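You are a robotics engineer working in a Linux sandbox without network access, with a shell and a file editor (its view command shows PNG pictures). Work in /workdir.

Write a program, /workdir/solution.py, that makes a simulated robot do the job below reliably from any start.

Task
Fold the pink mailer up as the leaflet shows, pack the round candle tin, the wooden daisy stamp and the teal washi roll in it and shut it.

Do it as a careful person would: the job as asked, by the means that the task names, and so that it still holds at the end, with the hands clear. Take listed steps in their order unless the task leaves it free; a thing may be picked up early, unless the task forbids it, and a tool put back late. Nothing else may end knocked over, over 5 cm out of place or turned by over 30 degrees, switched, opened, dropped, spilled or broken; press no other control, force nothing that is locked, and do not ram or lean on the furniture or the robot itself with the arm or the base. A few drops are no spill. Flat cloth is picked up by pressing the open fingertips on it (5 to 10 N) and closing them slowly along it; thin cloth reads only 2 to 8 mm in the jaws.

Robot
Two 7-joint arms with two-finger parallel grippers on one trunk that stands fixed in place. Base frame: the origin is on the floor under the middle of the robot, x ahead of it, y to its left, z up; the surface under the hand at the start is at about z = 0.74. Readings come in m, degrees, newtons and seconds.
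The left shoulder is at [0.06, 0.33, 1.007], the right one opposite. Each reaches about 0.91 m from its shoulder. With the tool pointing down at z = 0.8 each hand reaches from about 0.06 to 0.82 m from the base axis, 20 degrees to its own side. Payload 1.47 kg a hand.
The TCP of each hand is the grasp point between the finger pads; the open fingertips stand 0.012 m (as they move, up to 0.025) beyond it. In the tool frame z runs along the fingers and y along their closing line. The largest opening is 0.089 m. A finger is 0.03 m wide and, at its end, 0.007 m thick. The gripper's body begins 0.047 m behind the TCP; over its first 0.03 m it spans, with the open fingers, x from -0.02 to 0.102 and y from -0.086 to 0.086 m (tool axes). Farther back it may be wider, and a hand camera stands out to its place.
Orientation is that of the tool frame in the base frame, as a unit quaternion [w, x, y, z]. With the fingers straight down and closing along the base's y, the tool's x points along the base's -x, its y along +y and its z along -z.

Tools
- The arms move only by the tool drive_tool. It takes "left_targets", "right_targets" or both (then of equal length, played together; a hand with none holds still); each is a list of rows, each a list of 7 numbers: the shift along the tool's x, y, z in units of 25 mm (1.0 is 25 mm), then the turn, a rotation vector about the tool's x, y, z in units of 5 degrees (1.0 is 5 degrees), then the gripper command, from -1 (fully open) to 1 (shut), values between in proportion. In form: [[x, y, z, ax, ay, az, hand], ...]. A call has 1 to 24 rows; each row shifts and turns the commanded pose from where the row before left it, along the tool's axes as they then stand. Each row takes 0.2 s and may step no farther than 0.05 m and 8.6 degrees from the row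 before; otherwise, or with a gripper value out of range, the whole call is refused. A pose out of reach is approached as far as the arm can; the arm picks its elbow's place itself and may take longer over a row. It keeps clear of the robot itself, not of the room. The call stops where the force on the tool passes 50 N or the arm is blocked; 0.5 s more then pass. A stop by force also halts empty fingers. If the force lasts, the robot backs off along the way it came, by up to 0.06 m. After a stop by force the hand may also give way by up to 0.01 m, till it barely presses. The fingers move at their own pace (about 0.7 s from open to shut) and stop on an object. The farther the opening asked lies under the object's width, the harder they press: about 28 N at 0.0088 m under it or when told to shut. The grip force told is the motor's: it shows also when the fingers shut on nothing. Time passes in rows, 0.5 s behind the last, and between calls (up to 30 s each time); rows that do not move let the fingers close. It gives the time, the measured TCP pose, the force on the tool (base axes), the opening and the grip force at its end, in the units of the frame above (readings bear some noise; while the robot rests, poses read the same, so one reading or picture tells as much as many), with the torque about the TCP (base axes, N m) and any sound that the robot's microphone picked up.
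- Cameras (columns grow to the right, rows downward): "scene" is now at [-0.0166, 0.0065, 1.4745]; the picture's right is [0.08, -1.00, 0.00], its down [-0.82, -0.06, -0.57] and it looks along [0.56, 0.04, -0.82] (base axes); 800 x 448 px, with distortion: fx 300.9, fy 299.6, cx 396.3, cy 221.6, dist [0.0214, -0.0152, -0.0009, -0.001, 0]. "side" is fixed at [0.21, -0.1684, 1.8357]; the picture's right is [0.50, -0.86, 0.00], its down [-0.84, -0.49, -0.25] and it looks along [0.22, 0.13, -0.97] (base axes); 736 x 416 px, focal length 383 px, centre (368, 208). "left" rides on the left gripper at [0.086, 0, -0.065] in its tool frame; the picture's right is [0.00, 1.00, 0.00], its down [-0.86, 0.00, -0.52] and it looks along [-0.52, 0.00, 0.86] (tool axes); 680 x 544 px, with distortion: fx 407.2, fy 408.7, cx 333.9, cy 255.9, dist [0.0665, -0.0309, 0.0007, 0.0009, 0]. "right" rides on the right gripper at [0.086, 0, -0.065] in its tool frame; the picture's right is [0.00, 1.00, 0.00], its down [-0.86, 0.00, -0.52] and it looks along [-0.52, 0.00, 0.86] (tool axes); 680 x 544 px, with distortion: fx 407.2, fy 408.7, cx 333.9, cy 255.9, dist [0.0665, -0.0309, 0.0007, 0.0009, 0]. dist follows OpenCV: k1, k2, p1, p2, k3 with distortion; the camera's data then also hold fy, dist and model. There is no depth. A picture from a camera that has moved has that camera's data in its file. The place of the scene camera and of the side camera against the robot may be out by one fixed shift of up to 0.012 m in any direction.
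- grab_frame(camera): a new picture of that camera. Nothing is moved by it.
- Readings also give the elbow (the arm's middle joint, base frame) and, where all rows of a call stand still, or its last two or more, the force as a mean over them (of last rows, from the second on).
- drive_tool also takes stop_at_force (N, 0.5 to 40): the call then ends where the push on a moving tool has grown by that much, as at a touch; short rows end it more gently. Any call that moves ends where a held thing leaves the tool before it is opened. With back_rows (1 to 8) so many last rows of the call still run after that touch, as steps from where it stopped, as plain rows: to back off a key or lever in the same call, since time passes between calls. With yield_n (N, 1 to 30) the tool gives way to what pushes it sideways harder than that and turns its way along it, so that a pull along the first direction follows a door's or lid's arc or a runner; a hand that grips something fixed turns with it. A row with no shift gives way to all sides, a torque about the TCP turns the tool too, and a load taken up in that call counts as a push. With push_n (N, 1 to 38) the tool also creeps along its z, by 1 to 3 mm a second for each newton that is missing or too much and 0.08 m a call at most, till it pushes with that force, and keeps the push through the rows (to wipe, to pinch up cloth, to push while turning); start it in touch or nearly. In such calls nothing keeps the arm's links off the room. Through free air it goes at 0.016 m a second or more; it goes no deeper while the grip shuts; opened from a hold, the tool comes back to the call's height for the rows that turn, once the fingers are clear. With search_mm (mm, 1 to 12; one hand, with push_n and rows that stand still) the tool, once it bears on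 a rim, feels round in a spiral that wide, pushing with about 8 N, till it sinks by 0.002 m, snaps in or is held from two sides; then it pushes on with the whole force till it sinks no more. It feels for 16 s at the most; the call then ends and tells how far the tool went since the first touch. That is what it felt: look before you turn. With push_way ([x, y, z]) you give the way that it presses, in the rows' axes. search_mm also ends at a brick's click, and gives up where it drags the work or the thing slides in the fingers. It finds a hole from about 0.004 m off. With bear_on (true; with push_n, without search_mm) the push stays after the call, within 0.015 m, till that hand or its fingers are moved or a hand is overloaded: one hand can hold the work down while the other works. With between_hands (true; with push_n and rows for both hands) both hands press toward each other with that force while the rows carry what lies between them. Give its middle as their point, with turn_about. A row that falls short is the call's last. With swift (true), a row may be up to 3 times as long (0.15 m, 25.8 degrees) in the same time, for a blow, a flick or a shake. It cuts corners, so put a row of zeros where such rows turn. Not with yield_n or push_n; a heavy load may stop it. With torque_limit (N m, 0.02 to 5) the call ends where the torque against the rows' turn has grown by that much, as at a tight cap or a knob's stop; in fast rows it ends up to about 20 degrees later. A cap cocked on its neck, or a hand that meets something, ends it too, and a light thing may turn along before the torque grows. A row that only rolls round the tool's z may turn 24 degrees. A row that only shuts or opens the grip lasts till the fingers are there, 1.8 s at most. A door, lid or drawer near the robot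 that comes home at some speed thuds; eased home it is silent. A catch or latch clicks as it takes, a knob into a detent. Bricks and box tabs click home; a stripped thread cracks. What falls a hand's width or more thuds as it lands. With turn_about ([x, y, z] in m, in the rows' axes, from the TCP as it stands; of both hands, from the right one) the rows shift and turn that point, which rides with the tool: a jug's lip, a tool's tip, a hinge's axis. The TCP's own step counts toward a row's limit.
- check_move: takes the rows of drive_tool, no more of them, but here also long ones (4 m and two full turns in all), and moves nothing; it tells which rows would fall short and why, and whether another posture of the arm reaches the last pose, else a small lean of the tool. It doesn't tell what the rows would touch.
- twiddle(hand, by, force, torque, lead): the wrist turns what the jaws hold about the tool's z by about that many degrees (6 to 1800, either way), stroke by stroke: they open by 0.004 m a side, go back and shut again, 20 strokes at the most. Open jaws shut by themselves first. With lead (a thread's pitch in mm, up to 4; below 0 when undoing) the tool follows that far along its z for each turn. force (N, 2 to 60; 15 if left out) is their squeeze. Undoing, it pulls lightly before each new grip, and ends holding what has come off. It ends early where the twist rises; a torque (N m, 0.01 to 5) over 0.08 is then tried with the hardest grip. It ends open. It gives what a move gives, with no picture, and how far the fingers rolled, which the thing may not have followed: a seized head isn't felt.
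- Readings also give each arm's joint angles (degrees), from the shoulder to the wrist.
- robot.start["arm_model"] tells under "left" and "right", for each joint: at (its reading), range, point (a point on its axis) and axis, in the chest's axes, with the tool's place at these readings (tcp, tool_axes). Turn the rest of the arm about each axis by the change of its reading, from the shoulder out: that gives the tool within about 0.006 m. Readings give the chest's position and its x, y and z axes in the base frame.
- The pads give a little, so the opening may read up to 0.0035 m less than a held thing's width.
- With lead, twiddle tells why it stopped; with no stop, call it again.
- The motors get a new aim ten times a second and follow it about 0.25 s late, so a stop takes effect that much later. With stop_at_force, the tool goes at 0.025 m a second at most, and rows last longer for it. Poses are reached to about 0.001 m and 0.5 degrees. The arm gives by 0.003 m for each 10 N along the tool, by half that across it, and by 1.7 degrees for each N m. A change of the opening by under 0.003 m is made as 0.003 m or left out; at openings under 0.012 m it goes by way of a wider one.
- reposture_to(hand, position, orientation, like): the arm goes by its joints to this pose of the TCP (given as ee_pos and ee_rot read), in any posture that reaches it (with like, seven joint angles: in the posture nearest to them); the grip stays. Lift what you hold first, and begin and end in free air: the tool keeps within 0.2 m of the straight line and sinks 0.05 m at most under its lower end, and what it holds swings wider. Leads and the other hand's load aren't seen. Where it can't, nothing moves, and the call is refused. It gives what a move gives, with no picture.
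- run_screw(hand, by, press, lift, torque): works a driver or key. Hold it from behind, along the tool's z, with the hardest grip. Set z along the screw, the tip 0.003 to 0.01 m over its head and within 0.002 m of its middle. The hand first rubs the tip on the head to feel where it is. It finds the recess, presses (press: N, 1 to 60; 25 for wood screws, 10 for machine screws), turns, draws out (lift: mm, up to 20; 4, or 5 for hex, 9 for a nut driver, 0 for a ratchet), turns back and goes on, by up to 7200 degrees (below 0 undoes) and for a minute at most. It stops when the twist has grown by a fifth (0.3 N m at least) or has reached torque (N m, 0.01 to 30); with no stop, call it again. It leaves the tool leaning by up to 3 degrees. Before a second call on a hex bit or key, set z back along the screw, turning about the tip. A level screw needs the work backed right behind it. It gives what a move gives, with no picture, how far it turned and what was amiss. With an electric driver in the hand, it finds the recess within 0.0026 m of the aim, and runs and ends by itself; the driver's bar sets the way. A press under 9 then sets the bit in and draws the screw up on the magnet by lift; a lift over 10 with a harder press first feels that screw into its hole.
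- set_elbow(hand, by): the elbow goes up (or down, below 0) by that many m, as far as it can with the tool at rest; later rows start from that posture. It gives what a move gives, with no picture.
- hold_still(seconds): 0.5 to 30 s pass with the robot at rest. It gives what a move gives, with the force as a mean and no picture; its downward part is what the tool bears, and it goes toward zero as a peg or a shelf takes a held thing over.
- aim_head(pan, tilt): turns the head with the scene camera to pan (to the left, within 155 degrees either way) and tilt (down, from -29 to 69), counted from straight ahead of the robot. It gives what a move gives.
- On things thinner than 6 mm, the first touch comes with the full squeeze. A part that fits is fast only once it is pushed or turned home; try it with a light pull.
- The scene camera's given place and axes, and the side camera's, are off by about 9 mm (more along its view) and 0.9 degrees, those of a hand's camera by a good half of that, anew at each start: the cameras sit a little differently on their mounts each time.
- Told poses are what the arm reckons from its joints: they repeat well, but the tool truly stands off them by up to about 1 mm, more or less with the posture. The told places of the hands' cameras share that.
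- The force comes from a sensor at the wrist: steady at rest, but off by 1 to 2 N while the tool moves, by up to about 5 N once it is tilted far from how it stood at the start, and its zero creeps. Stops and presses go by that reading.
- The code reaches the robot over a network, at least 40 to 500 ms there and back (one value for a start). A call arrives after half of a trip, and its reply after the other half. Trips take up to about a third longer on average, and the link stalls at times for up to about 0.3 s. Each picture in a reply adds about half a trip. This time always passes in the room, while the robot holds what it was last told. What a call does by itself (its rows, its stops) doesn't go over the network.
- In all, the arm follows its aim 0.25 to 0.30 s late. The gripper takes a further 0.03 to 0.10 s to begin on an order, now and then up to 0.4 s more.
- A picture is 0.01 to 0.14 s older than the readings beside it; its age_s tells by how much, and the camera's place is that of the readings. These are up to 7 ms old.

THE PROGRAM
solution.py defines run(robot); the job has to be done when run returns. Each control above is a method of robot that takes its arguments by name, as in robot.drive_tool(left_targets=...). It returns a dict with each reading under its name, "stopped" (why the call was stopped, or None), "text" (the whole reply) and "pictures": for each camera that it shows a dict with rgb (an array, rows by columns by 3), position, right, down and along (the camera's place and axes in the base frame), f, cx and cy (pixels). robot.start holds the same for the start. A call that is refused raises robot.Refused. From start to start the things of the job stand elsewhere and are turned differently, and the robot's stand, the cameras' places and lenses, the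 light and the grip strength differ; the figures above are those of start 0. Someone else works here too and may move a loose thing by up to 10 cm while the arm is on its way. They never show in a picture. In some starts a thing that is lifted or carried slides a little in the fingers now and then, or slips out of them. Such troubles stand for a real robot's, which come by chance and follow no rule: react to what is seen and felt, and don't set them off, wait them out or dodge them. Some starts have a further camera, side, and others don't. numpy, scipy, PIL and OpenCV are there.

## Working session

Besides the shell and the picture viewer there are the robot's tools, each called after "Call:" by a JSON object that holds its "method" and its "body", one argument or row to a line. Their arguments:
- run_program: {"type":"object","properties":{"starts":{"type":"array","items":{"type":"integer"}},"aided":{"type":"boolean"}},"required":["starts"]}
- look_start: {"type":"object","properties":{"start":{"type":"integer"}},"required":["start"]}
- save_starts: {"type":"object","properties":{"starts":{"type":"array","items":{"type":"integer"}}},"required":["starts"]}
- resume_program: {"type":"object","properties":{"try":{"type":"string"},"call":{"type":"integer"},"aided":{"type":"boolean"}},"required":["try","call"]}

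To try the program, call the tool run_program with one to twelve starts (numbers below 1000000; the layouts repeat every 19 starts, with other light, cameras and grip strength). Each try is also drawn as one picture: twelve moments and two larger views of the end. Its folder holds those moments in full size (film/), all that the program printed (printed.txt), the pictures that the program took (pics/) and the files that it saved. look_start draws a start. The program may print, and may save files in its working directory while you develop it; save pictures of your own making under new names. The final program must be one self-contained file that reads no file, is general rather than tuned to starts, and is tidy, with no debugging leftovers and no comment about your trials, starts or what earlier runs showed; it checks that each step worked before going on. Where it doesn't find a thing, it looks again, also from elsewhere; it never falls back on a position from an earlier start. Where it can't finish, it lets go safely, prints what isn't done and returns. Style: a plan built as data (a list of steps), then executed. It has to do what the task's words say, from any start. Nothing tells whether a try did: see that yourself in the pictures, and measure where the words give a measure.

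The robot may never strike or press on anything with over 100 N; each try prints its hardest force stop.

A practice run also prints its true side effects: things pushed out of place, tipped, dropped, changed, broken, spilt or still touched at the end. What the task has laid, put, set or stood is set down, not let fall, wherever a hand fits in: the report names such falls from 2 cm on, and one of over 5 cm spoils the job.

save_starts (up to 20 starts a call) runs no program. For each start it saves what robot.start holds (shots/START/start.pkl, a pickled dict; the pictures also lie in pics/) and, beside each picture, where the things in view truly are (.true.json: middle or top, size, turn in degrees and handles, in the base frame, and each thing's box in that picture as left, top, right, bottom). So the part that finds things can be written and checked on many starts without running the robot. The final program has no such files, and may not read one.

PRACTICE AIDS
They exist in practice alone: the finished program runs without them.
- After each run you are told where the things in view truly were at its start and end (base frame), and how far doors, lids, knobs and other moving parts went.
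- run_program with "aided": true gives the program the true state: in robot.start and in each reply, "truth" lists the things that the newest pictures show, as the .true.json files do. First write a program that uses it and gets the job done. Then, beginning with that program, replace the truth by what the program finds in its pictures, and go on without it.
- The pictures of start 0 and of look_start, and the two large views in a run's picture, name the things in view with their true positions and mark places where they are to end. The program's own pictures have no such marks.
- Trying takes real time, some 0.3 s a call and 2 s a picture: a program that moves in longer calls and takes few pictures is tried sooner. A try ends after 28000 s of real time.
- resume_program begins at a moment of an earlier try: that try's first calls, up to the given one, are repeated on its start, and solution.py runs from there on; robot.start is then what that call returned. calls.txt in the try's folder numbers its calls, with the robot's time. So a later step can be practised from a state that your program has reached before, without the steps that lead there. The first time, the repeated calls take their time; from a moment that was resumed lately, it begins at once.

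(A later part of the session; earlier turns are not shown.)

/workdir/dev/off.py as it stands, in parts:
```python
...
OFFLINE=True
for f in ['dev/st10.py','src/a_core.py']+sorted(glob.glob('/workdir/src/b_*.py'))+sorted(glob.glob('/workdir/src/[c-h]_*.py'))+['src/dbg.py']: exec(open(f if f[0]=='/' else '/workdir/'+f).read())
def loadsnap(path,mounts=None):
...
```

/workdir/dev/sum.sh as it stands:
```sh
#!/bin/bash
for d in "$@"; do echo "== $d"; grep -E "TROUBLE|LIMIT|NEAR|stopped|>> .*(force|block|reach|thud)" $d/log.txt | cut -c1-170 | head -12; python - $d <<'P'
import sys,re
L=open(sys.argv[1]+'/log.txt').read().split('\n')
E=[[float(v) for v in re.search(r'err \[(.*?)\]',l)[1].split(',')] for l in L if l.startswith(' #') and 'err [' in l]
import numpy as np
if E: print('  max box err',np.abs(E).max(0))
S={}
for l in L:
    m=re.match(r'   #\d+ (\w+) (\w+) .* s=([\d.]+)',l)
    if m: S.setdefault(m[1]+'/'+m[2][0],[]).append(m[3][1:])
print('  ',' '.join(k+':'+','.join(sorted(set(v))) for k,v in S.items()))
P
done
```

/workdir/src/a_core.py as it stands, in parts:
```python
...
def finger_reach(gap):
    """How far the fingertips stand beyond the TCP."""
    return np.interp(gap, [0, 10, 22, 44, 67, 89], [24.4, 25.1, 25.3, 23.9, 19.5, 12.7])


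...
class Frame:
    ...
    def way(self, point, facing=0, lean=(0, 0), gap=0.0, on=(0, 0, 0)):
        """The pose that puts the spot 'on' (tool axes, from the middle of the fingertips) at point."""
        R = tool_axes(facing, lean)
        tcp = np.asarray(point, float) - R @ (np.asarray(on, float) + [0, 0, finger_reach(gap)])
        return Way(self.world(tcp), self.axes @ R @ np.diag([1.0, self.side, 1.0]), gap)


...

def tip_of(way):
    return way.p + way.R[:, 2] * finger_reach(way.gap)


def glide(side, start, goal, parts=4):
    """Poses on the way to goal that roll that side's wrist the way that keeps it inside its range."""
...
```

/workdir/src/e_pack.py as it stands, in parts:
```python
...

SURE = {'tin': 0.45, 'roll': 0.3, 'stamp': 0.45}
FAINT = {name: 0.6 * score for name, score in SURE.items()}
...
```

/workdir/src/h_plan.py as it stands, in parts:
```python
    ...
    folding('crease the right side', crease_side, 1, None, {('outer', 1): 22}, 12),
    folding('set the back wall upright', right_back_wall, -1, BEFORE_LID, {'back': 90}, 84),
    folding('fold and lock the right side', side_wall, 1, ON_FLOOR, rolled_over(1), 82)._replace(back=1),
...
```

Call:
{"method": "run_program", "body": {
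  "starts": [9,2],
  "aided": true
}}

```text
start 9: the program ran to its end; ended at 1196 s after 606 calls; force stops 0; side effects: none; picture: runs/096_start9/film.png
truly, at the start (base frame, m): pink mailer middle [0.549, 0.147, 0.741], turned 51.0 degrees; round candle tin middle [0.352, -0.011, 0.751], turned -62.0 degrees; pink mailer inside top [0.546, 0.149, 0.743], turned 51.0 degrees; wooden daisy stamp middle [0.468, 0.546, 0.749], turned -15.0 degrees; washi roll middle [0.454, -0.148, 0.748], turned -155.0 degrees; pink mailer right lid wing middle [0.485, 0.338, 0.741], turned to 0.0 degrees (shut 90.0, open 0.0); pink mailer right back ear middle [0.559, 0.293, 0.741], turned to 0.0 degrees (shut 90.0, open 0.0); washi roll middle [0.42, 0.46, 0.748], turned 0.0 degrees; pink mailer lid middle [0.418, 0.253, 0.741], turned to -0.0 degrees (shut 90.0, open 0.0); pink mailer left front ear middle [0.539, 0.0, 0.741], turned to -0.0 degrees (shut 90.0, open 0.0); pink mailer tuck flap middle [0.355, 0.304, 0.741], turned to -0.0 degrees (shut 90.0, open 0.0); pink mailer back wall middle [0.483, 0.201, 0.741], turned to -0.0 degrees (shut 90.0, open 0.0); pink mailer left inner wall middle [0.428, -0.002, 0.741], turned to 0.0 degrees (shut 90.0, open 0.0); pink mailer left wall top middle [0.448, 0.023, 0.741], turned to 0.0 degrees (shut 90.0, open 0.0); pink mailer right outer wall middle [0.629, 0.246, 0.741], turned to -0.0 degrees (shut 90.0, open 0.0); pink mailer left outer wall middle [0.469, 0.048, 0.741], turned to -0.0 degrees (shut 90.0, open 0.0)
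truly, at the end (base frame, m): pink mailer middle [0.492, 0.022, 0.741], turned -88.0 degrees; round candle tin middle [0.486, 0.071, 0.754], turned -10.0 degrees; pink mailer inside top [0.496, 0.022, 0.743], turned -88.0 degrees; wooden daisy stamp middle [0.488, 0.02, 0.752], turned 2.0 degrees; washi roll middle [0.49, -0.031, 0.751], turned 130.0 degrees; pink mailer left wall top middle [0.488, 0.117, 0.799], turned to 94.6 degrees (shut 90.0, open 0.0); pink mailer right wall top middle [0.495, -0.073, 0.799], turned to 93.6 degrees (shut 90.0, open 0.0); pink mailer left lid wing middle [0.489, 0.109, 0.776], turned to 90.4 degrees (shut 90.0, open 0.0); pink mailer left outer wall middle [0.488, 0.121, 0.771], turned to 89.6 degrees (shut 90.0, open 0.0); pink mailer right outer wall middle [0.495, -0.076, 0.771], turned to 89.5 degrees (shut 90.0, open 0.0); pink mailer right lid wing middle [0.495, -0.065, 0.776], turned to 90.4 degrees (shut 90.0, open 0.0); pink mailer left back ear middle [0.519, 0.118, 0.769], turned to 89.5 degrees (shut 90.0, open 0.0); pink mailer left inner wall middle [0.488, 0.114, 0.77], turned to 84.7 degrees (shut 90.0, open 0.0); pink mailer right inner wall middle [0.495, -0.069, 0.771], turned to 85.6 degrees (shut 90.0, open 0.0); pink mailer right back ear middle [0.526, -0.072, 0.769], turned to 89.5 degrees (shut 90.0, open 0.0); pink mailer right front ear middle [0.463, -0.074, 0.769], turned to 89.5 degrees (shut 90.0, open 0.0)
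truly, parts that move: pink mailer right lid wing turns from 90 (shut) to 0 (open) degrees: 0 at the start, 0 to 172 on the way, 90.4 at the end; pink mailer right back ear turns from 90 (shut) to 0 (open) degrees: 0 at the start, -67.2 to 159.4 on the way, 89.5 at the end; pink mailer lid turns from 90 (shut) to 0 (open) degrees: -0 at the start, -65 to 91.4 on the way, 91.4 at the end; pink mailer left front ear turns from 90 (shut) to 0 (open) degrees: -0 at the start, -74.6 to 161.4 on the way, 89.5 at the end; pink mailer tuck flap turns from 90 (shut) to 0 (open) degrees: -0 at the start, -0 to 107.8 on the way, 88.1 at the end; pink mailer back wall turns from 90 (shut) to 0 (open) degrees: -0 at the start, -0 to 157.4 on the way, 90.9 at the end; pink mailer left inner wall turns from 90 (shut) to 0 (open) degrees: 0 at the start, 0 to 99.7 on the way, 84.7 at the end; pink mailer left wall top turns from 90 (shut) to 0 (open) degrees: 0 at the start, 0 to 99.3 on the way, 94.6 at the end
   LIMIT right [4, -27, 0, 127, 0, 80, -175]
DROP 461 tin [([54, -3, 14], [-10, 0])]
pack the round candle tin: test drop
   (call 461 )
pack the round candle tin: not so yet
pack the wooden daisy stamp: the fingers did not close on the wooden daisy stamp
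   (call 490 )
pack the wooden daisy stamp: not so yet
DROP 513 stamp [([56, -2, 12], [0, 0])]
pack the wooden daisy stamp: test drop
   (call 513 )
pack the wooden daisy stamp: not so yet
DROP 552 roll [([50, -3, 11], [131, 0])]
pack the teal washi roll: test drop
   (call 552 )
pack the teal washi roll: not so yet
ALL DONE

start 2: the program ran to its end; ended at 1051 s after 656 calls; force stops 0; side effects: wj washi was dropped, not set down; washi roll was let fall 7 cm into its place; picture: runs/096_start2/film.png
truly, at the start (base frame, m): pink mailer middle [0.568, 0.226, 0.741], turned -72.0 degrees; round candle tin middle [0.714, -0.148, 0.751], turned -16.0 degrees; pink mailer inside top [0.571, 0.228, 0.743], turned -72.0 degrees; wooden daisy stamp middle [0.685, 0.548, 0.749], turned 164.0 degrees; washi roll middle [0.531, -0.097, 0.748], turned -130.0 degrees; pink mailer left front ear middle [0.451, 0.315, 0.741], turned to -0.0 degrees (shut 90.0, open 0.0); pink mailer left outer wall middle [0.529, 0.348, 0.741], turned to -0.0 degrees (shut 90.0, open 0.0); pink mailer left wall top middle [0.519, 0.379, 0.741], turned to 0.0 degrees (shut 90.0, open 0.0); pink mailer left inner wall middle [0.51, 0.409, 0.741], turned to 0.0 degrees (shut 90.0, open 0.0); pink mailer front wall middle [0.486, 0.201, 0.741], turned to 0.0 degrees (shut 90.0, open 0.0); pink mailer left back ear middle [0.612, 0.366, 0.741], turned to 0.0 degrees (shut 90.0, open 0.0); washi roll middle [0.57, 0.46, 0.748], turned 0.0 degrees; pink mailer right front ear middle [0.524, 0.087, 0.741], turned to -0.0 degrees (shut 90.0, open 0.0); pink mailer back wall middle [0.649, 0.252, 0.741], turned to -0.0 degrees (shut 90.0, open 0.0); pink mailer right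 inner wall middle [0.626, 0.044, 0.741], turned to 0.0 degrees (shut 90.0, open 0.0); pink mailer right wall top middle [0.616, 0.074, 0.741], turned to 0.0 degrees (shut 90.0, open 0.0)
truly, at the end (base frame, m): pink mailer middle [0.527, 0.035, 0.741], turned -91.0 degrees; round candle tin middle [0.524, 0.081, 0.754], turned -95.0 degrees; pink mailer inside top [0.531, 0.035, 0.743], turned -91.0 degrees; wooden daisy stamp middle [0.524, 0.032, 0.752], turned 179.0 degrees; washi roll middle [0.523, -0.017, 0.751], turned 156.0 degrees; pink mailer right wall top middle [0.526, -0.061, 0.799], turned to 93.6 degrees (shut 90.0, open 0.0); pink mailer left wall top middle [0.528, 0.13, 0.799], turned to 93.6 degrees (shut 90.0, open 0.0); pink mailer right lid wing middle [0.527, -0.053, 0.776], turned to 88.9 degrees (shut 90.0, open 0.0); pink mailer left lid wing middle [0.529, 0.122, 0.776], turned to 89.8 degrees (shut 90.0, open 0.0); pink mailer right outer wall middle [0.526, -0.064, 0.771], turned to 89.5 degrees (shut 90.0, open 0.0); pink mailer left outer wall middle [0.528, 0.133, 0.771], turned to 89.5 degrees (shut 90.0, open 0.0); pink mailer right back ear middle [0.557, -0.061, 0.769], turned to 89.5 degrees (shut 90.0, open 0.0); pink mailer left back ear middle [0.559, 0.129, 0.769], turned to 89.5 degrees (shut 90.0, open 0.0); pink mailer right inner wall middle [0.526, -0.057, 0.771], turned to 85.6 degrees (shut 90.0, open 0.0); pink mailer left inner wall middle [0.528, 0.126, 0.771], turned to 85.6 degrees (shut 90.0, open 0.0); pink mailer left front ear middle [0.496, 0.13, 0.77], turned to 89.5 degrees (shut 90.0, open 0.0)
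truly, parts that move: pink mailer left front ear turns from 90 (shut) to 0 (open) degrees: -0 at the start, -71.5 to 158.1 on the way, 89.5 at the end; pink mailer left outer wall turns from 90 (shut) to 0 (open) degrees: -0 at the start, -0 to 90.4 on the way, 89.5 at the end; pink mailer left wall top turns from 90 (shut) to 0 (open) degrees: 0 at the start, 0 to 99.4 on the way, 93.6 at the end; pink mailer left inner wall turns from 90 (shut) to 0 (open) degrees: 0 at the start, 0 to 108.4 on the way, 85.6 at the end; pink mailer front wall turns from 90 (shut) to 0 (open) degrees: 0 at the start, 0 to 159.2 on the way, 89.2 at the end; pink mailer left back ear turns from 90 (shut) to 0 (open) degrees: 0 at the start, -66.8 to 164 on the way, 89.5 at the end; pink mailer right front ear turns from 90 (shut) to 0 (open) degrees: -0 at the start, -71.5 to 157.4 on the way, 89.5 at the end; pink mailer back wall turns from 90 (shut) to 0 (open) degrees: -0 at the start, -0 to 157.3 on the way, 91.2 at the end
slide the blank to the table's edge: it slipped from the fingers
   (call 36 )
slide the blank to the table's edge: not so yet
DROP 508 tin [([55, -4, 14], [-95, 0])]
pack the round candle tin: test drop
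   (call 508 )
pack the round candle tin: not so yet
DROP 554 stamp [([59, -4, 12], [-179, 0])]
pack the wooden daisy stamp: test drop
   (call 554 )
pack the wooden daisy stamp: not so yet
DROP 601 roll [([48, 0, 11], [160, 0])]
pack the teal washi roll: test drop
   (call 601 )
pack the teal washi roll: not so yet
ALL DONE
```

```bash
cd /workdir; sed -n '/#[0-9]* 19 pack/,$p' runs/096_start2/log.txt | cut -c1-130; dev/sum.sh runs/095_start1[78] runs/096*; sed -n 598,632p runs/096_start2/calls.txt | tr '\n' ';'
```

```text
#584 19 pack the teal washi roll
   #586 roll right [532, -272, 740] s=0.85 ('err', [0, -1, 0], '')
 #594 [527, 36, -91] err [-0.0, 0.9, -0.1]  
   TROUBLE at 601
 #610 [527, 36, -91] err [0.6, 1.4, -0.3]  
   #610 roll left [526, -14, 740] s=0.79 ('err', [-1, -2, -3], '')
   #610 roll left [526, -11, 743] s=0.80 ('err', [-1, 1, 0], '')
   #610 roll right [527, -8, 740] s=0.46 ('err', [0, 4, -3], '')
   #610 roll right [527, -11, 743] s=0.46 ('err', [0, 1, 0], '')
#610 19 pack the teal washi roll
 #613 [527, 36, -91] err [0.6, 1.4, -0.3]  
   #613 roll left [526, -14, 740] s=0.79 ('err', [-1, -2, -3], '')
   #613 roll left [526, -11, 743] s=0.80 ('err', [-1, 1, 0], '')
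   #613 roll right [527, -8, 740] s=0.46 ('err', [0, 4, -3], '')
   #613 roll right [527, -11, 743] s=0.46 ('err', [0, 1, 0], '')
 #628 [527, 35, -91] err [0.2, 1.6, -0.0]  
   #628 roll left [523, -19, 740] s=0.79 ('err', [0, -2, -3], '')
   #628 roll left [523, -15, 743] s=0.81 ('err', [0, 2, 0], '')
   #628 roll right [524, -13, 740] s=0.35 ('err', [1, 4, -3], '')
   #628 roll right [524, -16, 743] s=0.35 ('err', [1, 1, 0], '')
#628 20 shut the lid
 #631 [527, 35, -91] err [-0.6, 2.2, 0.1]  
 #637 [527, 35, -91] err [-0.6, 2.4, 0.0]  
   LEFT 650 row 5 (left hand): th
 #656 [527, 35, -91] err [-0.2, 1.5, 0.1]  ~lid=90 ~tuck=85
== runs/095_start17
   TROUBLE at 403
   TROUBLE at 409
   TROUBLE at 412
   TROUBLE at 430
   TROUBLE at 436
   TROUBLE at 439
   TROUBLE at 457
   TROUBLE at 463
   TROUBLE at 466
  max box err [1.2 3.  0.8]
   tin/s:.63 roll/s:.50 stamp/s:.88 tin/r:.36,.37,.38,.51,.52,.60 tin/l:.80,.81 stamp/l:.57,.75,.76,.77,.78 stamp/r:.77,.78,.79,.80 roll/r:.39,.40,.41,.82 roll/l:.09,.10
== runs/095_start18
   TROUBLE at 431
   TROUBLE at 443
   TROUBLE at 446
   TROUBLE at 464
   TROUBLE at 488
   TROUBLE at 509
   TROUBLE at 527
  max box err [2.4 2.8 1. ]
   tin/s:.52,.53,.67 roll/s:.46 stamp/s:.37,.39,.42,.88 tin/r:.12,.18,.19,.23,.24,.51,.54,.55 roll/r:.84,.86 tin/l:.37,.38,.45,.46,.47 stamp/l:.12,.13,.14,.15,.16,.21,.22,.23,.25,.26,.65 stamp/r:.10,.24,.25,.26
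== runs/096_start2
   TROUBLE at 36
   TROUBLE at 508
   TROUBLE at 554
   TROUBLE at 601
  max box err [1.  2.4 1. ]
   tin/s:.65,.66 roll/s:.48,.49 stamp/s:.90 tin/r:.33,.34,.36,.53,.62,.63,.70 roll/r:.35,.46,.85,.86,.87 tin/l:.65,.67,.80,.81 stamp/l:.56,.83,.87,.88 stamp/r:.25,.26,.79 roll/l:.79,.80,.81
== runs/096_start9
   TROUBLE at 461
   TROUBLE at 490
   TROUBLE at 513
   TROUBLE at 552
  max box err [1.5 2.1 1.1]
   tin/s:.69 roll/s:.49 stamp/s:.88 tin/r:.38,.39,.40,.55,.58,.59,.79,.80 roll/r:.34,.37,.38,.83,.86 tin/l:.54,.55,.81,.82 stamp/l:.07,.62,.65,.66,.85,.86,.90,.91 stamp/r:.08,.31,.90 roll/l:.78,.79,.80,.82
598 971.2 s drive_tool;599 971.3 s grab_frame;600 971.5 s grab_frame;601 971.6 s grab_frame;602 973.1 s drive_tool;603 975.1 s drive_tool;604 977.4 s drive_tool;605 978.4 s drive_tool;606 980.6 s reposture_to;607 981.8 s drive_tool;608 981.9 s grab_frame;609 982.1 s grab_frame;610 982.3 s grab_frame;611 982.7 s grab_frame;612 982.9 s grab_frame;613 983.1 s grab_frame;614 986.0 s drive_tool;615 987.2 s drive_tool;616 990.6 s drive_tool;617 992.5 s drive_tool;618 994.5 s drive_tool;619 995.4 s drive_tool;620 998.7 s drive_tool;621 999.8 s drive_tool;622 1001.2 s drive_tool;623 1003.0 s drive_tool;624 1004.6 s drive_tool;625 1007.2 s drive_tool;626 1007.4 s grab_frame;627 1007.5 s grab_frame;628 1007.7 s grab_frame;629 1010.3 s drive_tool;630 1010.4 s grab_frame;631 1010.6 s grab_frame;632 1012.3 s drive_tool;
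```

```bash
cd /workdir; sed -i "s/'stamp': 0.45}/'stamp': 0.5}/" src/e_pack.py; sed -i 's/right_back_wall/back_upright/' src/f_fold.py src/h_plan.py
cat > dev/clean.py <<'E'
import glob,re,ast,collections
parts=[open(f).read().strip('\n') for f in sorted(glob.glob('/workdir/src/[a-h]_*.py')) if 'dbg' not in f]
s='\n\n\n'.join(parts)+'\n'
s=re.sub(r'\n{4,}','\n\n\n',s)
open('/workdir/solution.py','w').write(s)
t=ast.parse(s); names=collections.Counter(re.findall(r'[A-Za-z_]\w*',s))
defs=[n.name for n in ast.walk(t) if isinstance(n,(ast.FunctionDef,ast.ClassDef))]+[n.id for n in ast.walk(t) if isinstance(n,ast.Name) and isinstance(n.ctx,ast.Store)]
print('once:',[d for d in set(defs) if names[d]==1]); print('long:',[i+1 for i,l in enumerate(s.split('\n')) if len(l)>120], 'lines',s.count('\n'))
for f in ast.walk(t):
    if isinstance(f,ast.FunctionDef):
        st={n.id for n in ast.walk(f) if isinstance(n,ast.Name) and isinstance(n.ctx,ast.Store)}|{a.arg for a in f.args.args}
        ld={n.id for n in ast.walk(f) if isinstance(n,ast.Name) and isinstance(n.ctx,ast.Load)}
        u=st-ld-{'_','self'}
        if u: print('unused',f.name,u)
exec(s,{})
E
python3 dev/clean.py; grep -n "truth\|open(\|pickle\|start [0-9]" solution.py; cp -r src old/src6
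```

```text
once: ['tip_of']
long: [] lines 1696
```

```bash
cd /workdir; python3 - <<'E'
s=open('src/a_core.py').read()
t='''def tip_of(way):
    return way.p + way.R[:, 2] * finger_reach(way.gap)


'''
assert t in s
open('src/a_core.py','w').write(s.replace(t,''))
d=open('src/dbg.py').read(); open('src/dbg.py','w').write('\n'+t+d)
E
python3 dev/clean.py; head -22 solution.py; tail -45 solution.py
```

```text
once: []
long: [] lines 1692
"""Fold the pink mailer, pack the candle tin, the daisy stamp and the teal washi roll in it, and shut it.

A model of the blank is fitted to the pictures to tell where the mailer is and how far each crease is folded.
One hand holds the mailer down while the other folds. PLAN, near the end, lists the steps and their checks.
Lengths are in mm, angles in degrees, forces in N.
"""
import re
from collections import Counter, namedtuple

import cv2
import numpy as np
from scipy.spatial import cKDTree
from scipy.spatial.transform import Rotation

HAND = {1: 'right', -1: 'left'}
TABLE = 740.0
CARD = 2.9
OPEN = 88.7
UP = np.array([0.0, 0.0, 1.0])

Way = namedtuple('Way', 'p R gap')

    rig = job.rig
    if job.load and rig.opening(job.load.side) > KINDS[job.load.name].length - 5:
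        attempt(job, 'put back', put_back)
    job.load = None
    for side in sorted(HAND, key=lambda side: side in rig.bearing):
        if side in rig.bearing:
            rig.ease(side)
        elif rig.aim[side].p[2] < TABLE + 230:
            way = rig.pose(side)._replace(gap=min(rig.opening(side) + 12, OPEN))
            rig.move(side, way)
            rig.move(side, shifted(way, -70 * way.R[:, 2]), step=10)


def attempt(job, title, action, *arguments):
    """What an action gives, or False where it ran into trouble."""
    try:
        return action(job, *arguments)
    except (Trouble, job.rig.robot.Refused) as trouble:
        print(f'{title}: {trouble}')
        return False


def execute(job, plan):
    """Do the steps in order, each till its check holds; gives the steps that are left undone."""
    number, failures = 0, Counter()
    while number < len(plan) and failures[number] < TRIES:
        step = plan[number]
        job.angles_before, job.failed = dict(job.angles), failures[number]
        if attempt(job, step.title, step.act, *step.subject) is False:
            attempt(job, step.title, let_go)
        if attempt(job, step.title, step.check, *step.subject):
            number += 1
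        else:
            print(f'{step.title}: not so yet')
            failures[number] += 1
            number -= step.back if failures[number] < TRIES else 0
    return plan[number:]


def run(robot):
    job = Job(robot)
    undone = execute(job, PLAN)
    if undone:
        attempt(job, 'let go', let_go)
    print('Not done: ' + '; '.join(step.title for step in undone) if undone else 'The mailer is packed and shut.')
```

Call:
{"method": "run_program", "body": {
  "starts": [19,20,21,22,23,29]
}}

```text
start 19: the program ran to its end; ended at 1024 s after 488 calls; force stops 0; side effects: none; picture: runs/097_start19/film.png
truly, at the start (base frame, m): pink mailer middle [0.528, 0.032, 0.741], turned -117.0 degrees; round candle tin middle [0.417, -0.233, 0.751], turned -50.0 degrees; pink mailer inside top [0.531, 0.03, 0.743], turned -117.0 degrees; wooden daisy stamp middle [0.438, 0.4, 0.749], turned 62.0 degrees; washi roll middle [0.431, -0.35, 0.748], turned -132.0 degrees; pink mailer left front ear middle [0.506, 0.177, 0.741], turned to -0.0 degrees (shut 90.0, open 0.0); pink mailer front wall middle [0.451, 0.07, 0.741], turned to 0.0 degrees (shut 90.0, open 0.0); washi roll middle [0.42, 0.31, 0.748], turned 0.0 degrees; pink mailer right inner wall middle [0.442, -0.139, 0.741], turned to 0.0 degrees (shut 90.0, open 0.0); pink mailer left outer wall middle [0.585, 0.146, 0.741], turned to -0.0 degrees (shut 90.0, open 0.0); pink mailer right wall top middle [0.456, -0.111, 0.741], turned to 0.0 degrees (shut 90.0, open 0.0); pink mailer left wall top middle [0.599, 0.175, 0.741], turned to 0.0 degrees (shut 90.0, open 0.0); pink mailer right outer wall middle [0.47, -0.082, 0.741], turned to -0.0 degrees (shut 90.0, open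 0.0); pink mailer left inner wall middle [0.614, 0.203, 0.741], turned to 0.0 degrees (shut 90.0, open 0.0); pink mailer right back ear middle [0.549, -0.113, 0.741], turned to 0.0 degrees (shut 90.0, open 0.0); pink mailer right front ear middle [0.399, -0.037, 0.741], turned to -0.0 degrees (shut 90.0, open 0.0)
truly, at the end (base frame, m): pink mailer middle [0.49, -0.06, 0.741], turned -91.0 degrees; round candle tin middle [0.487, -0.01, 0.754], turned -80.0 degrees; pink mailer inside top [0.494, -0.06, 0.743], turned -91.0 degrees; wooden daisy stamp middle [0.44, 0.406, 0.749], turned 60.0 degrees; washi roll middle [0.431, -0.35, 0.748], turned -132.0 degrees; pink mailer right lid wing middle [0.56, -0.147, 0.858], turned to 90.6 degrees (shut 90.0, open 0.0); pink mailer left lid wing middle [0.562, 0.027, 0.858], turned to 90.1 degrees (shut 90.0, open 0.0); pink mailer right wall top middle [0.489, -0.155, 0.799], turned to 93.7 degrees (shut 90.0, open 0.0); pink mailer left wall top middle [0.49, 0.036, 0.799], turned to 91.8 degrees (shut 90.0, open 0.0); pink mailer tuck flap middle [0.601, -0.061, 0.914], turned to 52.6 degrees (shut 90.0, open 0.0); pink mailer right outer wall middle [0.489, -0.158, 0.771], turned to 89.5 degrees (shut 90.0, open 0.0); pink mailer left outer wall middle [0.491, 0.039, 0.771], turned to 89.5 degrees (shut 90.0, open 0.0); pink mailer right back ear middle [0.52, -0.155, 0.769], turned to 89.5 degrees (shut 90.0, open 0.0); pink mailer right inner wall middle [0.489, -0.151, 0.771], turned to 85.6 degrees (shut 90.0, open 0.0); pink mailer left back ear middle [0.522, 0.035, 0.769], turned to 89.5 degrees (shut 90.0, open 0.0); pink mailer left inner wall middle [0.49, 0.032, 0.771], turned to 87.5 degrees (shut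 90.0, open 0.0)
truly, parts that move: pink mailer left front ear turns from 90 (shut) to 0 (open) degrees: -0 at the start, -75.4 to 159.6 on the way, 89.5 at the end; pink mailer front wall turns from 90 (shut) to 0 (open) degrees: 0 at the start, 0 to 160.4 on the way, 90.6 at the end; pink mailer right inner wall turns from 90 (shut) to 0 (open) degrees: 0 at the start, 0 to 109.6 on the way, 85.6 at the end; pink mailer left outer wall turns from 90 (shut) to 0 (open) degrees: -0 at the start, -0 to 90.4 on the way, 89.5 at the end; pink mailer right wall top turns from 90 (shut) to 0 (open) degrees: 0 at the start, 0 to 99.7 on the way, 93.7 at the end; pink mailer left wall top turns from 90 (shut) to 0 (open) degrees: 0 at the start, 0 to 98.9 on the way, 91.8 at the end; pink mailer right outer wall turns from 90 (shut) to 0 (open) degrees: -0 at the start, -0 to 90.4 on the way, 89.5 at the end; pink mailer left inner wall turns from 90 (shut) to 0 (open) degrees: 0 at the start, 0 to 105 on the way, 87.5 at the end
pack the wooden daisy stamp: out of reach
pack the wooden daisy stamp: out of reach
pack the wooden daisy stamp: not so yet
pack the wooden daisy stamp: out of reach
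pack the wooden daisy stamp: out of reach
pack the wooden daisy stamp: not so yet
pack the wooden daisy stamp: out of reach
pack the wooden daisy stamp: out of reach
pack the wooden daisy stamp: not so yet
pack the wooden daisy stamp: out of reach
pack the wooden daisy stamp: not so yet
Not done: pack the wooden daisy stamp; pack the teal washi roll; shut the lid

start 20: the program ran to its end; ended at 909 s after 492 calls; force stops 0; side effects: none; picture: runs/097_start20/film.png
truly, at the start (base frame, m): pink mailer middle [0.515, 0.097, 0.741], turned -101.0 degrees; round candle tin middle [0.401, -0.287, 0.751], turned -136.0 degrees; pink mailer inside top [0.519, 0.096, 0.743], turned -101.0 degrees; wooden daisy stamp middle [0.546, 0.38, 0.749], turned 160.0 degrees; washi roll middle [0.575, -0.146, 0.748], turned 87.0 degrees; pink mailer left front ear middle [0.456, 0.23, 0.741], turned to -0.0 degrees (shut 90.0, open 0.0); washi roll middle [0.47, 0.36, 0.748], turned 0.0 degrees; pink mailer left wall top middle [0.546, 0.254, 0.741], turned to 0.0 degrees (shut 90.0, open 0.0); pink mailer left outer wall middle [0.54, 0.222, 0.741], turned to -0.0 degrees (shut 90.0, open 0.0); pink mailer left inner wall middle [0.552, 0.285, 0.741], turned to 0.0 degrees (shut 90.0, open 0.0); pink mailer front wall middle [0.432, 0.113, 0.741], turned to 0.0 degrees (shut 90.0, open 0.0); pink mailer left back ear middle [0.621, 0.198, 0.741], turned to 0.0 degrees (shut 90.0, open 0.0); pink mailer right inner wall middle [0.478, -0.091, 0.741], turned to 0.0 degrees (shut 90.0, open 0.0); pink mailer right wall top middle [0.484, -0.06, 0.741], turned to 0.0 degrees (shut 90.0, open 0.0); pink mailer right outer wall middle [0.491, -0.028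, 0.741], turned to -0.0 degrees (shut 90.0, open 0.0); pink mailer right front ear middle [0.41, -0.005, 0.741], turned to -0.0 degrees (shut 90.0, open 0.0)
truly, at the end (base frame, m): pink mailer middle [0.492, -0.012, 0.741], turned -87.0 degrees; round candle tin middle [0.486, 0.035, 0.754], turned -178.0 degrees; pink mailer inside top [0.496, -0.012, 0.743], turned -87.0 degrees; washi roll middle [0.491, -0.065, 0.751], turned 71.0 degrees; pink mailer right wall top middle [0.496, -0.108, 0.8], turned to 89.9 degrees (shut 90.0, open 0.0); pink mailer left wall top middle [0.488, 0.083, 0.799], turned to 93.6 degrees (shut 90.0, open 0.0); pink mailer right lid wing middle [0.496, -0.1, 0.776], turned to 89.2 degrees (shut 90.0, open 0.0); pink mailer right outer wall middle [0.496, -0.111, 0.771], turned to 89.5 degrees (shut 90.0, open 0.0); pink mailer left lid wing middle [0.488, 0.075, 0.776], turned to 89.4 degrees (shut 90.0, open 0.0); pink mailer left outer wall middle [0.488, 0.086, 0.771], turned to 89.5 degrees (shut 90.0, open 0.0); pink mailer right inner wall middle [0.496, -0.104, 0.771], turned to 89.4 degrees (shut 90.0, open 0.0); pink mailer left back ear middle [0.519, 0.084, 0.769], turned to 89.5 degrees (shut 90.0, open 0.0); pink mailer right back ear middle [0.527, -0.106, 0.769], turned to 89.5 degrees (shut 90.0, open 0.0); pink mailer left inner wall middle [0.488, 0.079, 0.771], turned to 85.7 degrees (shut 90.0, open 0.0); pink mailer right front ear middle [0.464, -0.109, 0.77], turned to 89.5 degrees (shut 90.0, open 0.0); pink mailer left front ear middle [0.456, 0.081, 0.77], turned to 89.5 degrees (shut 90.0, open 0.0)
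truly, parts that move: pink mailer left front ear turns from 90 (shut) to 0 (open) degrees: -0 at the start, -77.3 to 161.2 on the way, 89.5 at the end; pink mailer left wall top turns from 90 (shut) to 0 (open) degrees: 0 at the start, 0 to 99.4 on the way, 93.6 at the end; pink mailer left outer wall turns from 90 (shut) to 0 (open) degrees: -0 at the start, -0 to 90.4 on the way, 89.5 at the end; pink mailer left inner wall turns from 90 (shut) to 0 (open) degrees: 0 at the start, 0 to 108.9 on the way, 85.7 at the end; pink mailer front wall turns from 90 (shut) to 0 (open) degrees: 0 at the start, 0 to 161.1 on the way, 89.2 at the end; pink mailer left back ear turns from 90 (shut) to 0 (open) degrees: 0 at the start, -67.1 to 163.2 on the way, 89.5 at the end; pink mailer right inner wall turns from 90 (shut) to 0 (open) degrees: 0 at the start, 0 to 109.5 on the way, 89.4 at the end; pink mailer right wall top turns from 90 (shut) to 0 (open) degrees: 0 at the start, 0 to 94.5 on the way, 89.9 at the end
The mailer is packed and shut.

start 21: the program ran to its end; ended at 905 s after 510 calls; force stops 0; side effects: none; picture: runs/097_start21/film.png
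truly, at the start (base frame, m): pink mailer middle [0.568, 0.226, 0.741], turned -72.0 degrees; round candle tin middle [0.714, -0.148, 0.751], turned -16.0 degrees; pink mailer inside top [0.571, 0.228, 0.743], turned -72.0 degrees; wooden daisy stamp middle [0.685, 0.548, 0.749], turned 164.0 degrees; washi roll middle [0.531, -0.097, 0.748], turned -130.0 degrees; pink mailer right front ear middle [0.524, 0.087, 0.741], turned to -0.0 degrees (shut 90.0, open 0.0); pink mailer left front ear middle [0.451, 0.315, 0.741], turned to -0.0 degrees (shut 90.0, open 0.0); pink mailer right inner wall middle [0.626, 0.044, 0.741], turned to 0.0 degrees (shut 90.0, open 0.0); pink mailer right wall top middle [0.616, 0.074, 0.741], turned to 0.0 degrees (shut 90.0, open 0.0); pink mailer front wall middle [0.486, 0.201, 0.741], turned to 0.0 degrees (shut 90.0, open 0.0); pink mailer right outer wall middle [0.606, 0.105, 0.741], turned to -0.0 degrees (shut 90.0, open 0.0); pink mailer left outer wall middle [0.529, 0.348, 0.741], turned to -0.0 degrees (shut 90.0, open 0.0); pink mailer left wall top middle [0.519, 0.379, 0.741], turned to 0.0 degrees (shut 90.0, open 0.0); pink mailer left inner wall middle [0.51, 0.409, 0.741], turned to 0.0 degrees (shut 90.0, open 0.0); pink mailer left back ear middle [0.612, 0.366, 0.741], turned to 0.0 degrees (shut 90.0, open 0.0); pink mailer right back ear middle [0.684, 0.138, 0.741], turned to 0.0 degrees (shut 90.0, open 0.0)
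truly, at the end (base frame, m): pink mailer middle [0.534, 0.018, 0.741], turned -90.0 degrees; round candle tin middle [0.531, 0.069, 0.754], turned -91.0 degrees; pink mailer inside top [0.538, 0.018, 0.743], turned -90.0 degrees; wooden daisy stamp middle [0.53, 0.018, 0.752], turned 180.0 degrees; washi roll middle [0.531, -0.034, 0.751], turned 156.0 degrees; pink mailer right wall top middle [0.534, -0.077, 0.799], turned to 91.7 degrees (shut 90.0, open 0.0); pink mailer left wall top middle [0.534, 0.113, 0.8], turned to 90.4 degrees (shut 90.0, open 0.0); pink mailer right lid wing middle [0.535, -0.069, 0.776], turned to 88.9 degrees (shut 90.0, open 0.0); pink mailer right outer wall middle [0.534, -0.081, 0.771], turned to 89.5 degrees (shut 90.0, open 0.0); pink mailer left lid wing middle [0.534, 0.105, 0.776], turned to 88.9 degrees (shut 90.0, open 0.0); pink mailer left outer wall middle [0.534, 0.117, 0.771], turned to 89.5 degrees (shut 90.0, open 0.0); pink mailer right back ear middle [0.565, -0.077, 0.769], turned to 89.5 degrees (shut 90.0, open 0.0); pink mailer right inner wall middle [0.534, -0.073, 0.771], turned to 87.6 degrees (shut 90.0, open 0.0); pink mailer left back ear middle [0.565, 0.113, 0.769], turned to 89.5 degrees (shut 90.0, open 0.0); pink mailer left inner wall middle [0.534, 0.109, 0.771], turned to 88.9 degrees (shut 90.0, open 0.0); pink mailer right front ear middle [0.502, -0.077, 0.769], turned to 89.5 degrees (shut 90.0, open 0.0)
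truly, parts that move: pink mailer right front ear turns from 90 (shut) to 0 (open) degrees: -0 at the start, -73.1 to 156.3 on the way, 89.5 at the end; pink mailer left front ear turns from 90 (shut) to 0 (open) degrees: -0 at the start, -73.1 to 156.9 on the way, 89.5 at the end; pink mailer right inner wall turns from 90 (shut) to 0 (open) degrees: 0 at the start, 0 to 109.9 on the way, 87.6 at the end; pink mailer right wall top turns from 90 (shut) to 0 (open) degrees: 0 at the start, 0 to 91.8 on the way, 91.7 at the end; pink mailer front wall turns from 90 (shut) to 0 (open) degrees: 0 at the start, 0 to 159.7 on the way, 89.3 at the end; pink mailer right outer wall turns from 90 (shut) to 0 (open) degrees: -0 at the start, -0 to 90.4 on the way, 89.5 at the end; pink mailer left outer wall turns from 90 (shut) to 0 (open) degrees: -0 at the start, -0 to 90.4 on the way, 89.5 at the end; pink mailer left wall top turns from 90 (shut) to 0 (open) degrees: 0 at the start, 0 to 98.7 on the way, 90.4 at the end
The mailer is packed and shut.

start 22: the program ran to its end; ended at 715 s after 405 calls; force stops 0; side effects: none; picture: runs/097_start22/film.png
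truly, at the start (base frame, m): pink mailer middle [0.574, 0.062, 0.741], turned -80.0 degrees; round candle tin middle [0.734, -0.223, 0.751], turned 158.0 degrees; pink mailer inside top [0.578, 0.063, 0.743], turned -80.0 degrees; wooden daisy stamp middle [0.54, 0.435, 0.749], turned 167.0 degrees; washi roll middle [0.591, -0.33, 0.748], turned 46.0 degrees; pink mailer left front ear middle [0.471, 0.166, 0.741], turned to -0.0 degrees (shut 90.0, open 0.0); pink mailer left inner wall middle [0.542, 0.251, 0.741], turned to 0.0 degrees (shut 90.0, open 0.0); pink mailer left wall top middle [0.547, 0.219, 0.741], turned to 0.0 degrees (shut 90.0, open 0.0); pink mailer left outer wall middle [0.553, 0.188, 0.741], turned to -0.0 degrees (shut 90.0, open 0.0); washi roll middle [0.52, 0.36, 0.748], turned 0.0 degrees; pink mailer front wall middle [0.49, 0.047, 0.741], turned to 0.0 degrees (shut 90.0, open 0.0); pink mailer left back ear middle [0.637, 0.194, 0.741], turned to 0.0 degrees (shut 90.0, open 0.0); pink mailer right front ear middle [0.512, -0.07, 0.741], turned to -0.0 degrees (shut 90.0, open 0.0); pink mailer back wall middle [0.659, 0.077, 0.741], turned to -0.0 degrees (shut 90.0, open 0.0); pink mailer right inner wall middle [0.607, -0.127, 0.741], turned to 0.0 degrees (shut 90.0, open 0.0); pink mailer right wall top middle [0.601, -0.096, 0.741], turned to 0.0 degrees (shut 90.0, open 0.0)
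truly, at the end (base frame, m): pink mailer middle [0.491, 0.001, 0.741], turned -91.0 degrees; round candle tin middle [0.734, -0.223, 0.751], turned 158.0 degrees; pink mailer inside top [0.495, 0.001, 0.743], turned -91.0 degrees; wooden daisy stamp middle [0.54, 0.435, 0.749], turned 167.0 degrees; washi roll middle [0.591, -0.33, 0.748], turned 46.0 degrees; pink mailer right lid wing middle [0.559, -0.088, 0.858], turned to 88.4 degrees (shut 90.0, open 0.0); pink mailer left lid wing middle [0.564, 0.087, 0.858], turned to 88.7 degrees (shut 90.0, open 0.0); pink mailer right wall top middle [0.489, -0.094, 0.799], turned to 91.1 degrees (shut 90.0, open 0.0); pink mailer left wall top middle [0.494, 0.096, 0.799], turned to 93.6 degrees (shut 90.0, open 0.0); pink mailer tuck flap middle [0.601, -0.002, 0.916], turned to 50.8 degrees (shut 90.0, open 0.0); pink mailer right outer wall middle [0.489, -0.098, 0.771], turned to 89.5 degrees (shut 90.0, open 0.0); pink mailer left outer wall middle [0.494, 0.099, 0.771], turned to 89.5 degrees (shut 90.0, open 0.0); pink mailer right back ear middle [0.521, -0.095, 0.77], turned to 89.5 degrees (shut 90.0, open 0.0); pink mailer left back ear middle [0.526, 0.095, 0.77], turned to 89.5 degrees (shut 90.0, open 0.0); pink mailer right inner wall middle [0.489, -0.091, 0.771], turned to 88.2 degrees (shut 90.0, open 0.0); pink mailer left inner wall middle [0.494, 0.092, 0.771], turned to 85.7 degrees (shut 90.0, open 0.0)
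truly, parts that move: pink mailer left front ear turns from 90 (shut) to 0 (open) degrees: -0 at the start, -74.1 to 157 on the way, 89.5 at the end; pink mailer left inner wall turns from 90 (shut) to 0 (open) degrees: 0 at the start, 0 to 107.1 on the way, 85.7 at the end; pink mailer left wall top turns from 90 (shut) to 0 (open) degrees: 0 at the start, 0 to 98.9 on the way, 93.6 at the end; pink mailer left outer wall turns from 90 (shut) to 0 (open) degrees: -0 at the start, -0 to 90.4 on the way, 89.5 at the end; pink mailer front wall turns from 90 (shut) to 0 (open) degrees: 0 at the start, 0 to 160.2 on the way, 90.2 at the end; pink mailer left back ear turns from 90 (shut) to 0 (open) degrees: 0 at the start, -66.8 to 165.5 on the way, 89.5 at the end; pink mailer right front ear turns from 90 (shut) to 0 (open) degrees: -0 at the start, -74.1 to 157.5 on the way, 89.5 at the end; pink mailer back wall turns from 90 (shut) to 0 (open) degrees: -0 at the start, -0 to 157.3 on the way, 89.2 at the end
pack the round candle tin: out of reach
pack the round candle tin: not so yet
pack the round candle tin: out of reach
pack the round candle tin: not so yet
pack the round candle tin: out of reach
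pack the round candle tin: not so yet
pack the round candle tin: out of reach
pack the round candle tin: not so yet
Not done: pack the round candle tin; pack the wooden daisy stamp; pack the teal washi roll; shut the lid

start 23: the program ran to its end; ended at 1024 s after 568 calls; force stops 1, the hardest at 50 N; side effects: none; picture: runs/097_start23/film.png
truly, at the start (base frame, m): pink mailer middle [0.635, 0.1, 0.741], turned 151.0 degrees; round candle tin middle [0.426, -0.18, 0.751], turned 122.0 degrees; pink mailer inside top [0.633, 0.097, 0.743], turned 151.0 degrees; wooden daisy stamp middle [0.605, 0.437, 0.749], turned -54.0 degrees; washi roll middle [0.596, -0.3, 0.748], turned -70.0 degrees; pink mailer tuck flap middle [0.512, -0.117, 0.741], turned to -0.0 degrees (shut 90.0, open 0.0); pink mailer right inner wall middle [0.468, 0.194, 0.741], turned to 0.0 degrees (shut 90.0, open 0.0); pink mailer right wall top middle [0.496, 0.179, 0.741], turned to 0.0 degrees (shut 90.0, open 0.0); pink mailer lid middle [0.552, -0.047, 0.741], turned to -0.0 degrees (shut 90.0, open 0.0); pink mailer right lid wing middle [0.457, 0.005, 0.741], turned to 0.0 degrees (shut 90.0, open 0.0); pink mailer right outer wall middle [0.524, 0.163, 0.741], turned to -0.0 degrees (shut 90.0, open 0.0); pink mailer right back ear middle [0.489, 0.086, 0.741], turned to 0.0 degrees (shut 90.0, open 0.0); pink mailer right front ear middle [0.572, 0.232, 0.741], turned to -0.0 degrees (shut 90.0, open 0.0); pink mailer left lid wing middle [0.646, -0.101, 0.741], turned to 0.0 degrees (shut 90.0, open 0.0); washi roll middle [0.47, 0.41, 0.748], turned 0.0 degrees; pink mailer back wall middle [0.593, 0.026, 0.741], turned to -0.0 degrees (shut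 90.0, open 0.0)
truly, at the end (base frame, m): pink mailer middle [0.499, -0.003, 0.741], turned -92.0 degrees; round candle tin middle [0.498, 0.045, 0.754], turned 60.0 degrees; pink mailer inside top [0.503, -0.004, 0.743], turned -92.0 degrees; wooden daisy stamp middle [0.495, -0.003, 0.752], turned -2.0 degrees; washi roll middle [0.495, -0.057, 0.751], turned -131.0 degrees; pink mailer left wall top middle [0.502, 0.092, 0.799], turned to 91.9 degrees (shut 90.0, open 0.0); pink mailer right wall top middle [0.496, -0.099, 0.8], turned to 89.6 degrees (shut 90.0, open 0.0); pink mailer left lid wing middle [0.502, 0.084, 0.776], turned to 89.9 degrees (shut 90.0, open 0.0); pink mailer left outer wall middle [0.502, 0.095, 0.771], turned to 89.5 degrees (shut 90.0, open 0.0); pink mailer right lid wing middle [0.497, -0.091, 0.776], turned to 88.9 degrees (shut 90.0, open 0.0); pink mailer right outer wall middle [0.496, -0.102, 0.771], turned to 89.5 degrees (shut 90.0, open 0.0); pink mailer right back ear middle [0.527, -0.099, 0.769], turned to 89.5 degrees (shut 90.0, open 0.0); pink mailer left inner wall middle [0.502, 0.088, 0.771], turned to 87.4 degrees (shut 90.0, open 0.0); pink mailer left back ear middle [0.533, 0.091, 0.769], turned to 89.5 degrees (shut 90.0, open 0.0); pink mailer right inner wall middle [0.496, -0.095, 0.771], turned to 89.7 degrees (shut 90.0, open 0.0); pink mailer left front ear middle [0.47, 0.093, 0.77], turned to 89.5 degrees (shut 90.0, open 0.0)
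truly, parts that move: pink mailer tuck flap turns from 90 (shut) to 0 (open) degrees: -0 at the start, -0 to 108 on the way, 88.4 at the end; pink mailer right inner wall turns from 90 (shut) to 0 (open) degrees: 0 at the start, 0 to 109.1 on the way, 89.7 at the end; pink mailer right wall top turns from 90 (shut) to 0 (open) degrees: 0 at the start, 0 to 90.9 on the way, 89.6 at the end; pink mailer lid turns from 90 (shut) to 0 (open) degrees: -0 at the start, -66.2 to 91.2 on the way, 91.2 at the end; pink mailer right lid wing turns from 90 (shut) to 0 (open) degrees: 0 at the start, 0 to 172 on the way, 88.9 at the end; pink mailer right outer wall turns from 90 (shut) to 0 (open) degrees: -0 at the start, -0 to 90.4 on the way, 89.5 at the end; pink mailer right back ear turns from 90 (shut) to 0 (open) degrees: 0 at the start, -68.7 to 158 on the way, 89.5 at the end; pink mailer right front ear turns from 90 (shut) to 0 (open) degrees: -0 at the start, -76.4 to 154.4 on the way, 89.5 at the end
fold up the back wall: stopped in row 3 (left hand): the force on the tool passed its limit at 50 N (the readings are from after the stop); the commanded pose is now the measured one
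fold up the back wall: not so yet
crease the left side: not so yet
The mailer is packed and shut.

start 29: the program ran to its end; ended at 1089 s after 480 calls; force stops 0; side effects: none; picture: runs/097_start29/film.png
truly, at the start (base frame, m): pink mailer middle [0.484, -0.014, 0.741], turned -90.0 degrees; round candle tin middle [0.559, -0.463, 0.751], turned 125.0 degrees; pink mailer inside top [0.488, -0.014, 0.743], turned -90.0 degrees; wooden daisy stamp middle [0.558, 0.318, 0.749], turned 98.0 degrees; washi roll middle [0.74, -0.199, 0.748], turned 161.0 degrees; pink mailer right inner wall middle [0.485, -0.205, 0.741], turned to 0.0 degrees (shut 90.0, open 0.0); pink mailer right wall top middle [0.484, -0.174, 0.741], turned to 0.0 degrees (shut 90.0, open 0.0); pink mailer right outer wall middle [0.484, -0.141, 0.741], turned to -0.0 degrees (shut 90.0, open 0.0); pink mailer right back ear middle [0.569, -0.133, 0.741], turned to 0.0 degrees (shut 90.0, open 0.0); pink mailer right front ear middle [0.4, -0.134, 0.741], turned to -0.0 degrees (shut 90.0, open 0.0); pink mailer right lid wing middle [0.655, -0.121, 0.741], turned to 0.0 degrees (shut 90.0, open 0.0); pink mailer left wall top middle [0.483, 0.146, 0.741], turned to 0.0 degrees (shut 90.0, open 0.0); pink mailer left outer wall middle [0.483, 0.114, 0.741], turned to -0.0 degrees (shut 90.0, open 0.0); pink mailer left front ear middle [0.399, 0.106, 0.741], turned to -0.0 degrees (shut 90.0, open 0.0); pink mailer left inner wall middle [0.483, 0.178, 0.741], turned to 0.0 degrees (shut 90.0, open 0.0); washi roll middle [0.47, 0.26, 0.748], turned 0.0 degrees
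truly, at the end (base frame, m): pink mailer middle [0.488, -0.067, 0.741], turned -90.0 degrees; round candle tin middle [0.485, -0.019, 0.754], turned 64.0 degrees; pink mailer inside top [0.492, -0.068, 0.743], turned -90.0 degrees; wooden daisy stamp middle [0.484, -0.068, 0.752], turned -180.0 degrees; washi roll middle [0.484, -0.119, 0.751], turned 150.0 degrees; pink mailer right wall top middle [0.488, -0.163, 0.799], turned to 93.6 degrees (shut 90.0, open 0.0); pink mailer left wall top middle [0.489, 0.028, 0.799], turned to 92.2 degrees (shut 90.0, open 0.0); pink mailer right outer wall middle [0.488, -0.166, 0.771], turned to 89.5 degrees (shut 90.0, open 0.0); pink mailer right lid wing middle [0.488, -0.154, 0.776], turned to 91.3 degrees (shut 90.0, open 0.0); pink mailer left lid wing middle [0.489, 0.019, 0.776], turned to 90.8 degrees (shut 90.0, open 0.0); pink mailer left outer wall middle [0.489, 0.031, 0.771], turned to 89.5 degrees (shut 90.0, open 0.0); pink mailer right inner wall middle [0.488, -0.159, 0.771], turned to 85.7 degrees (shut 90.0, open 0.0); pink mailer left back ear middle [0.52, 0.028, 0.769], turned to 89.5 degrees (shut 90.0, open 0.0); pink mailer left inner wall middle [0.489, 0.024, 0.771], turned to 87.1 degrees (shut 90.0, open 0.0); pink mailer right front ear middle [0.456, -0.162, 0.769], turned to 89.5 degrees (shut 90.0, open 0.0); pink mailer left front ear middle [0.457, 0.028, 0.769], turned to 89.5 degrees (shut 90.0, open 0.0)
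truly, parts that move: pink mailer right inner wall turns from 90 (shut) to 0 (open) degrees: 0 at the start, 0 to 109.1 on the way, 85.7 at the end; pink mailer right wall top turns from 90 (shut) to 0 (open) degrees: 0 at the start, 0 to 99.2 on the way, 93.6 at the end; pink mailer right outer wall turns from 90 (shut) to 0 (open) degrees: -0 at the start, -0 to 90.4 on the way, 89.5 at the end; pink mailer right back ear turns from 90 (shut) to 0 (open) degrees: 0 at the start, -66.7 to 158.3 on the way, 89.5 at the end; pink mailer right front ear turns from 90 (shut) to 0 (open) degrees: -0 at the start, -77.3 to 158.3 on the way, 89.5 at the end; pink mailer right lid wing turns from 90 (shut) to 0 (open) degrees: 0 at the start, 0 to 172 on the way, 91.3 at the end; pink mailer left wall top turns from 90 (shut) to 0 (open) degrees: 0 at the start, 0 to 99.4 on the way, 92.2 at the end; pink mailer left outer wall turns from 90 (shut) to 0 (open) degrees: -0 at the start, -0 to 90.4 on the way, 89.5 at the end
The mailer is packed and shut.
```

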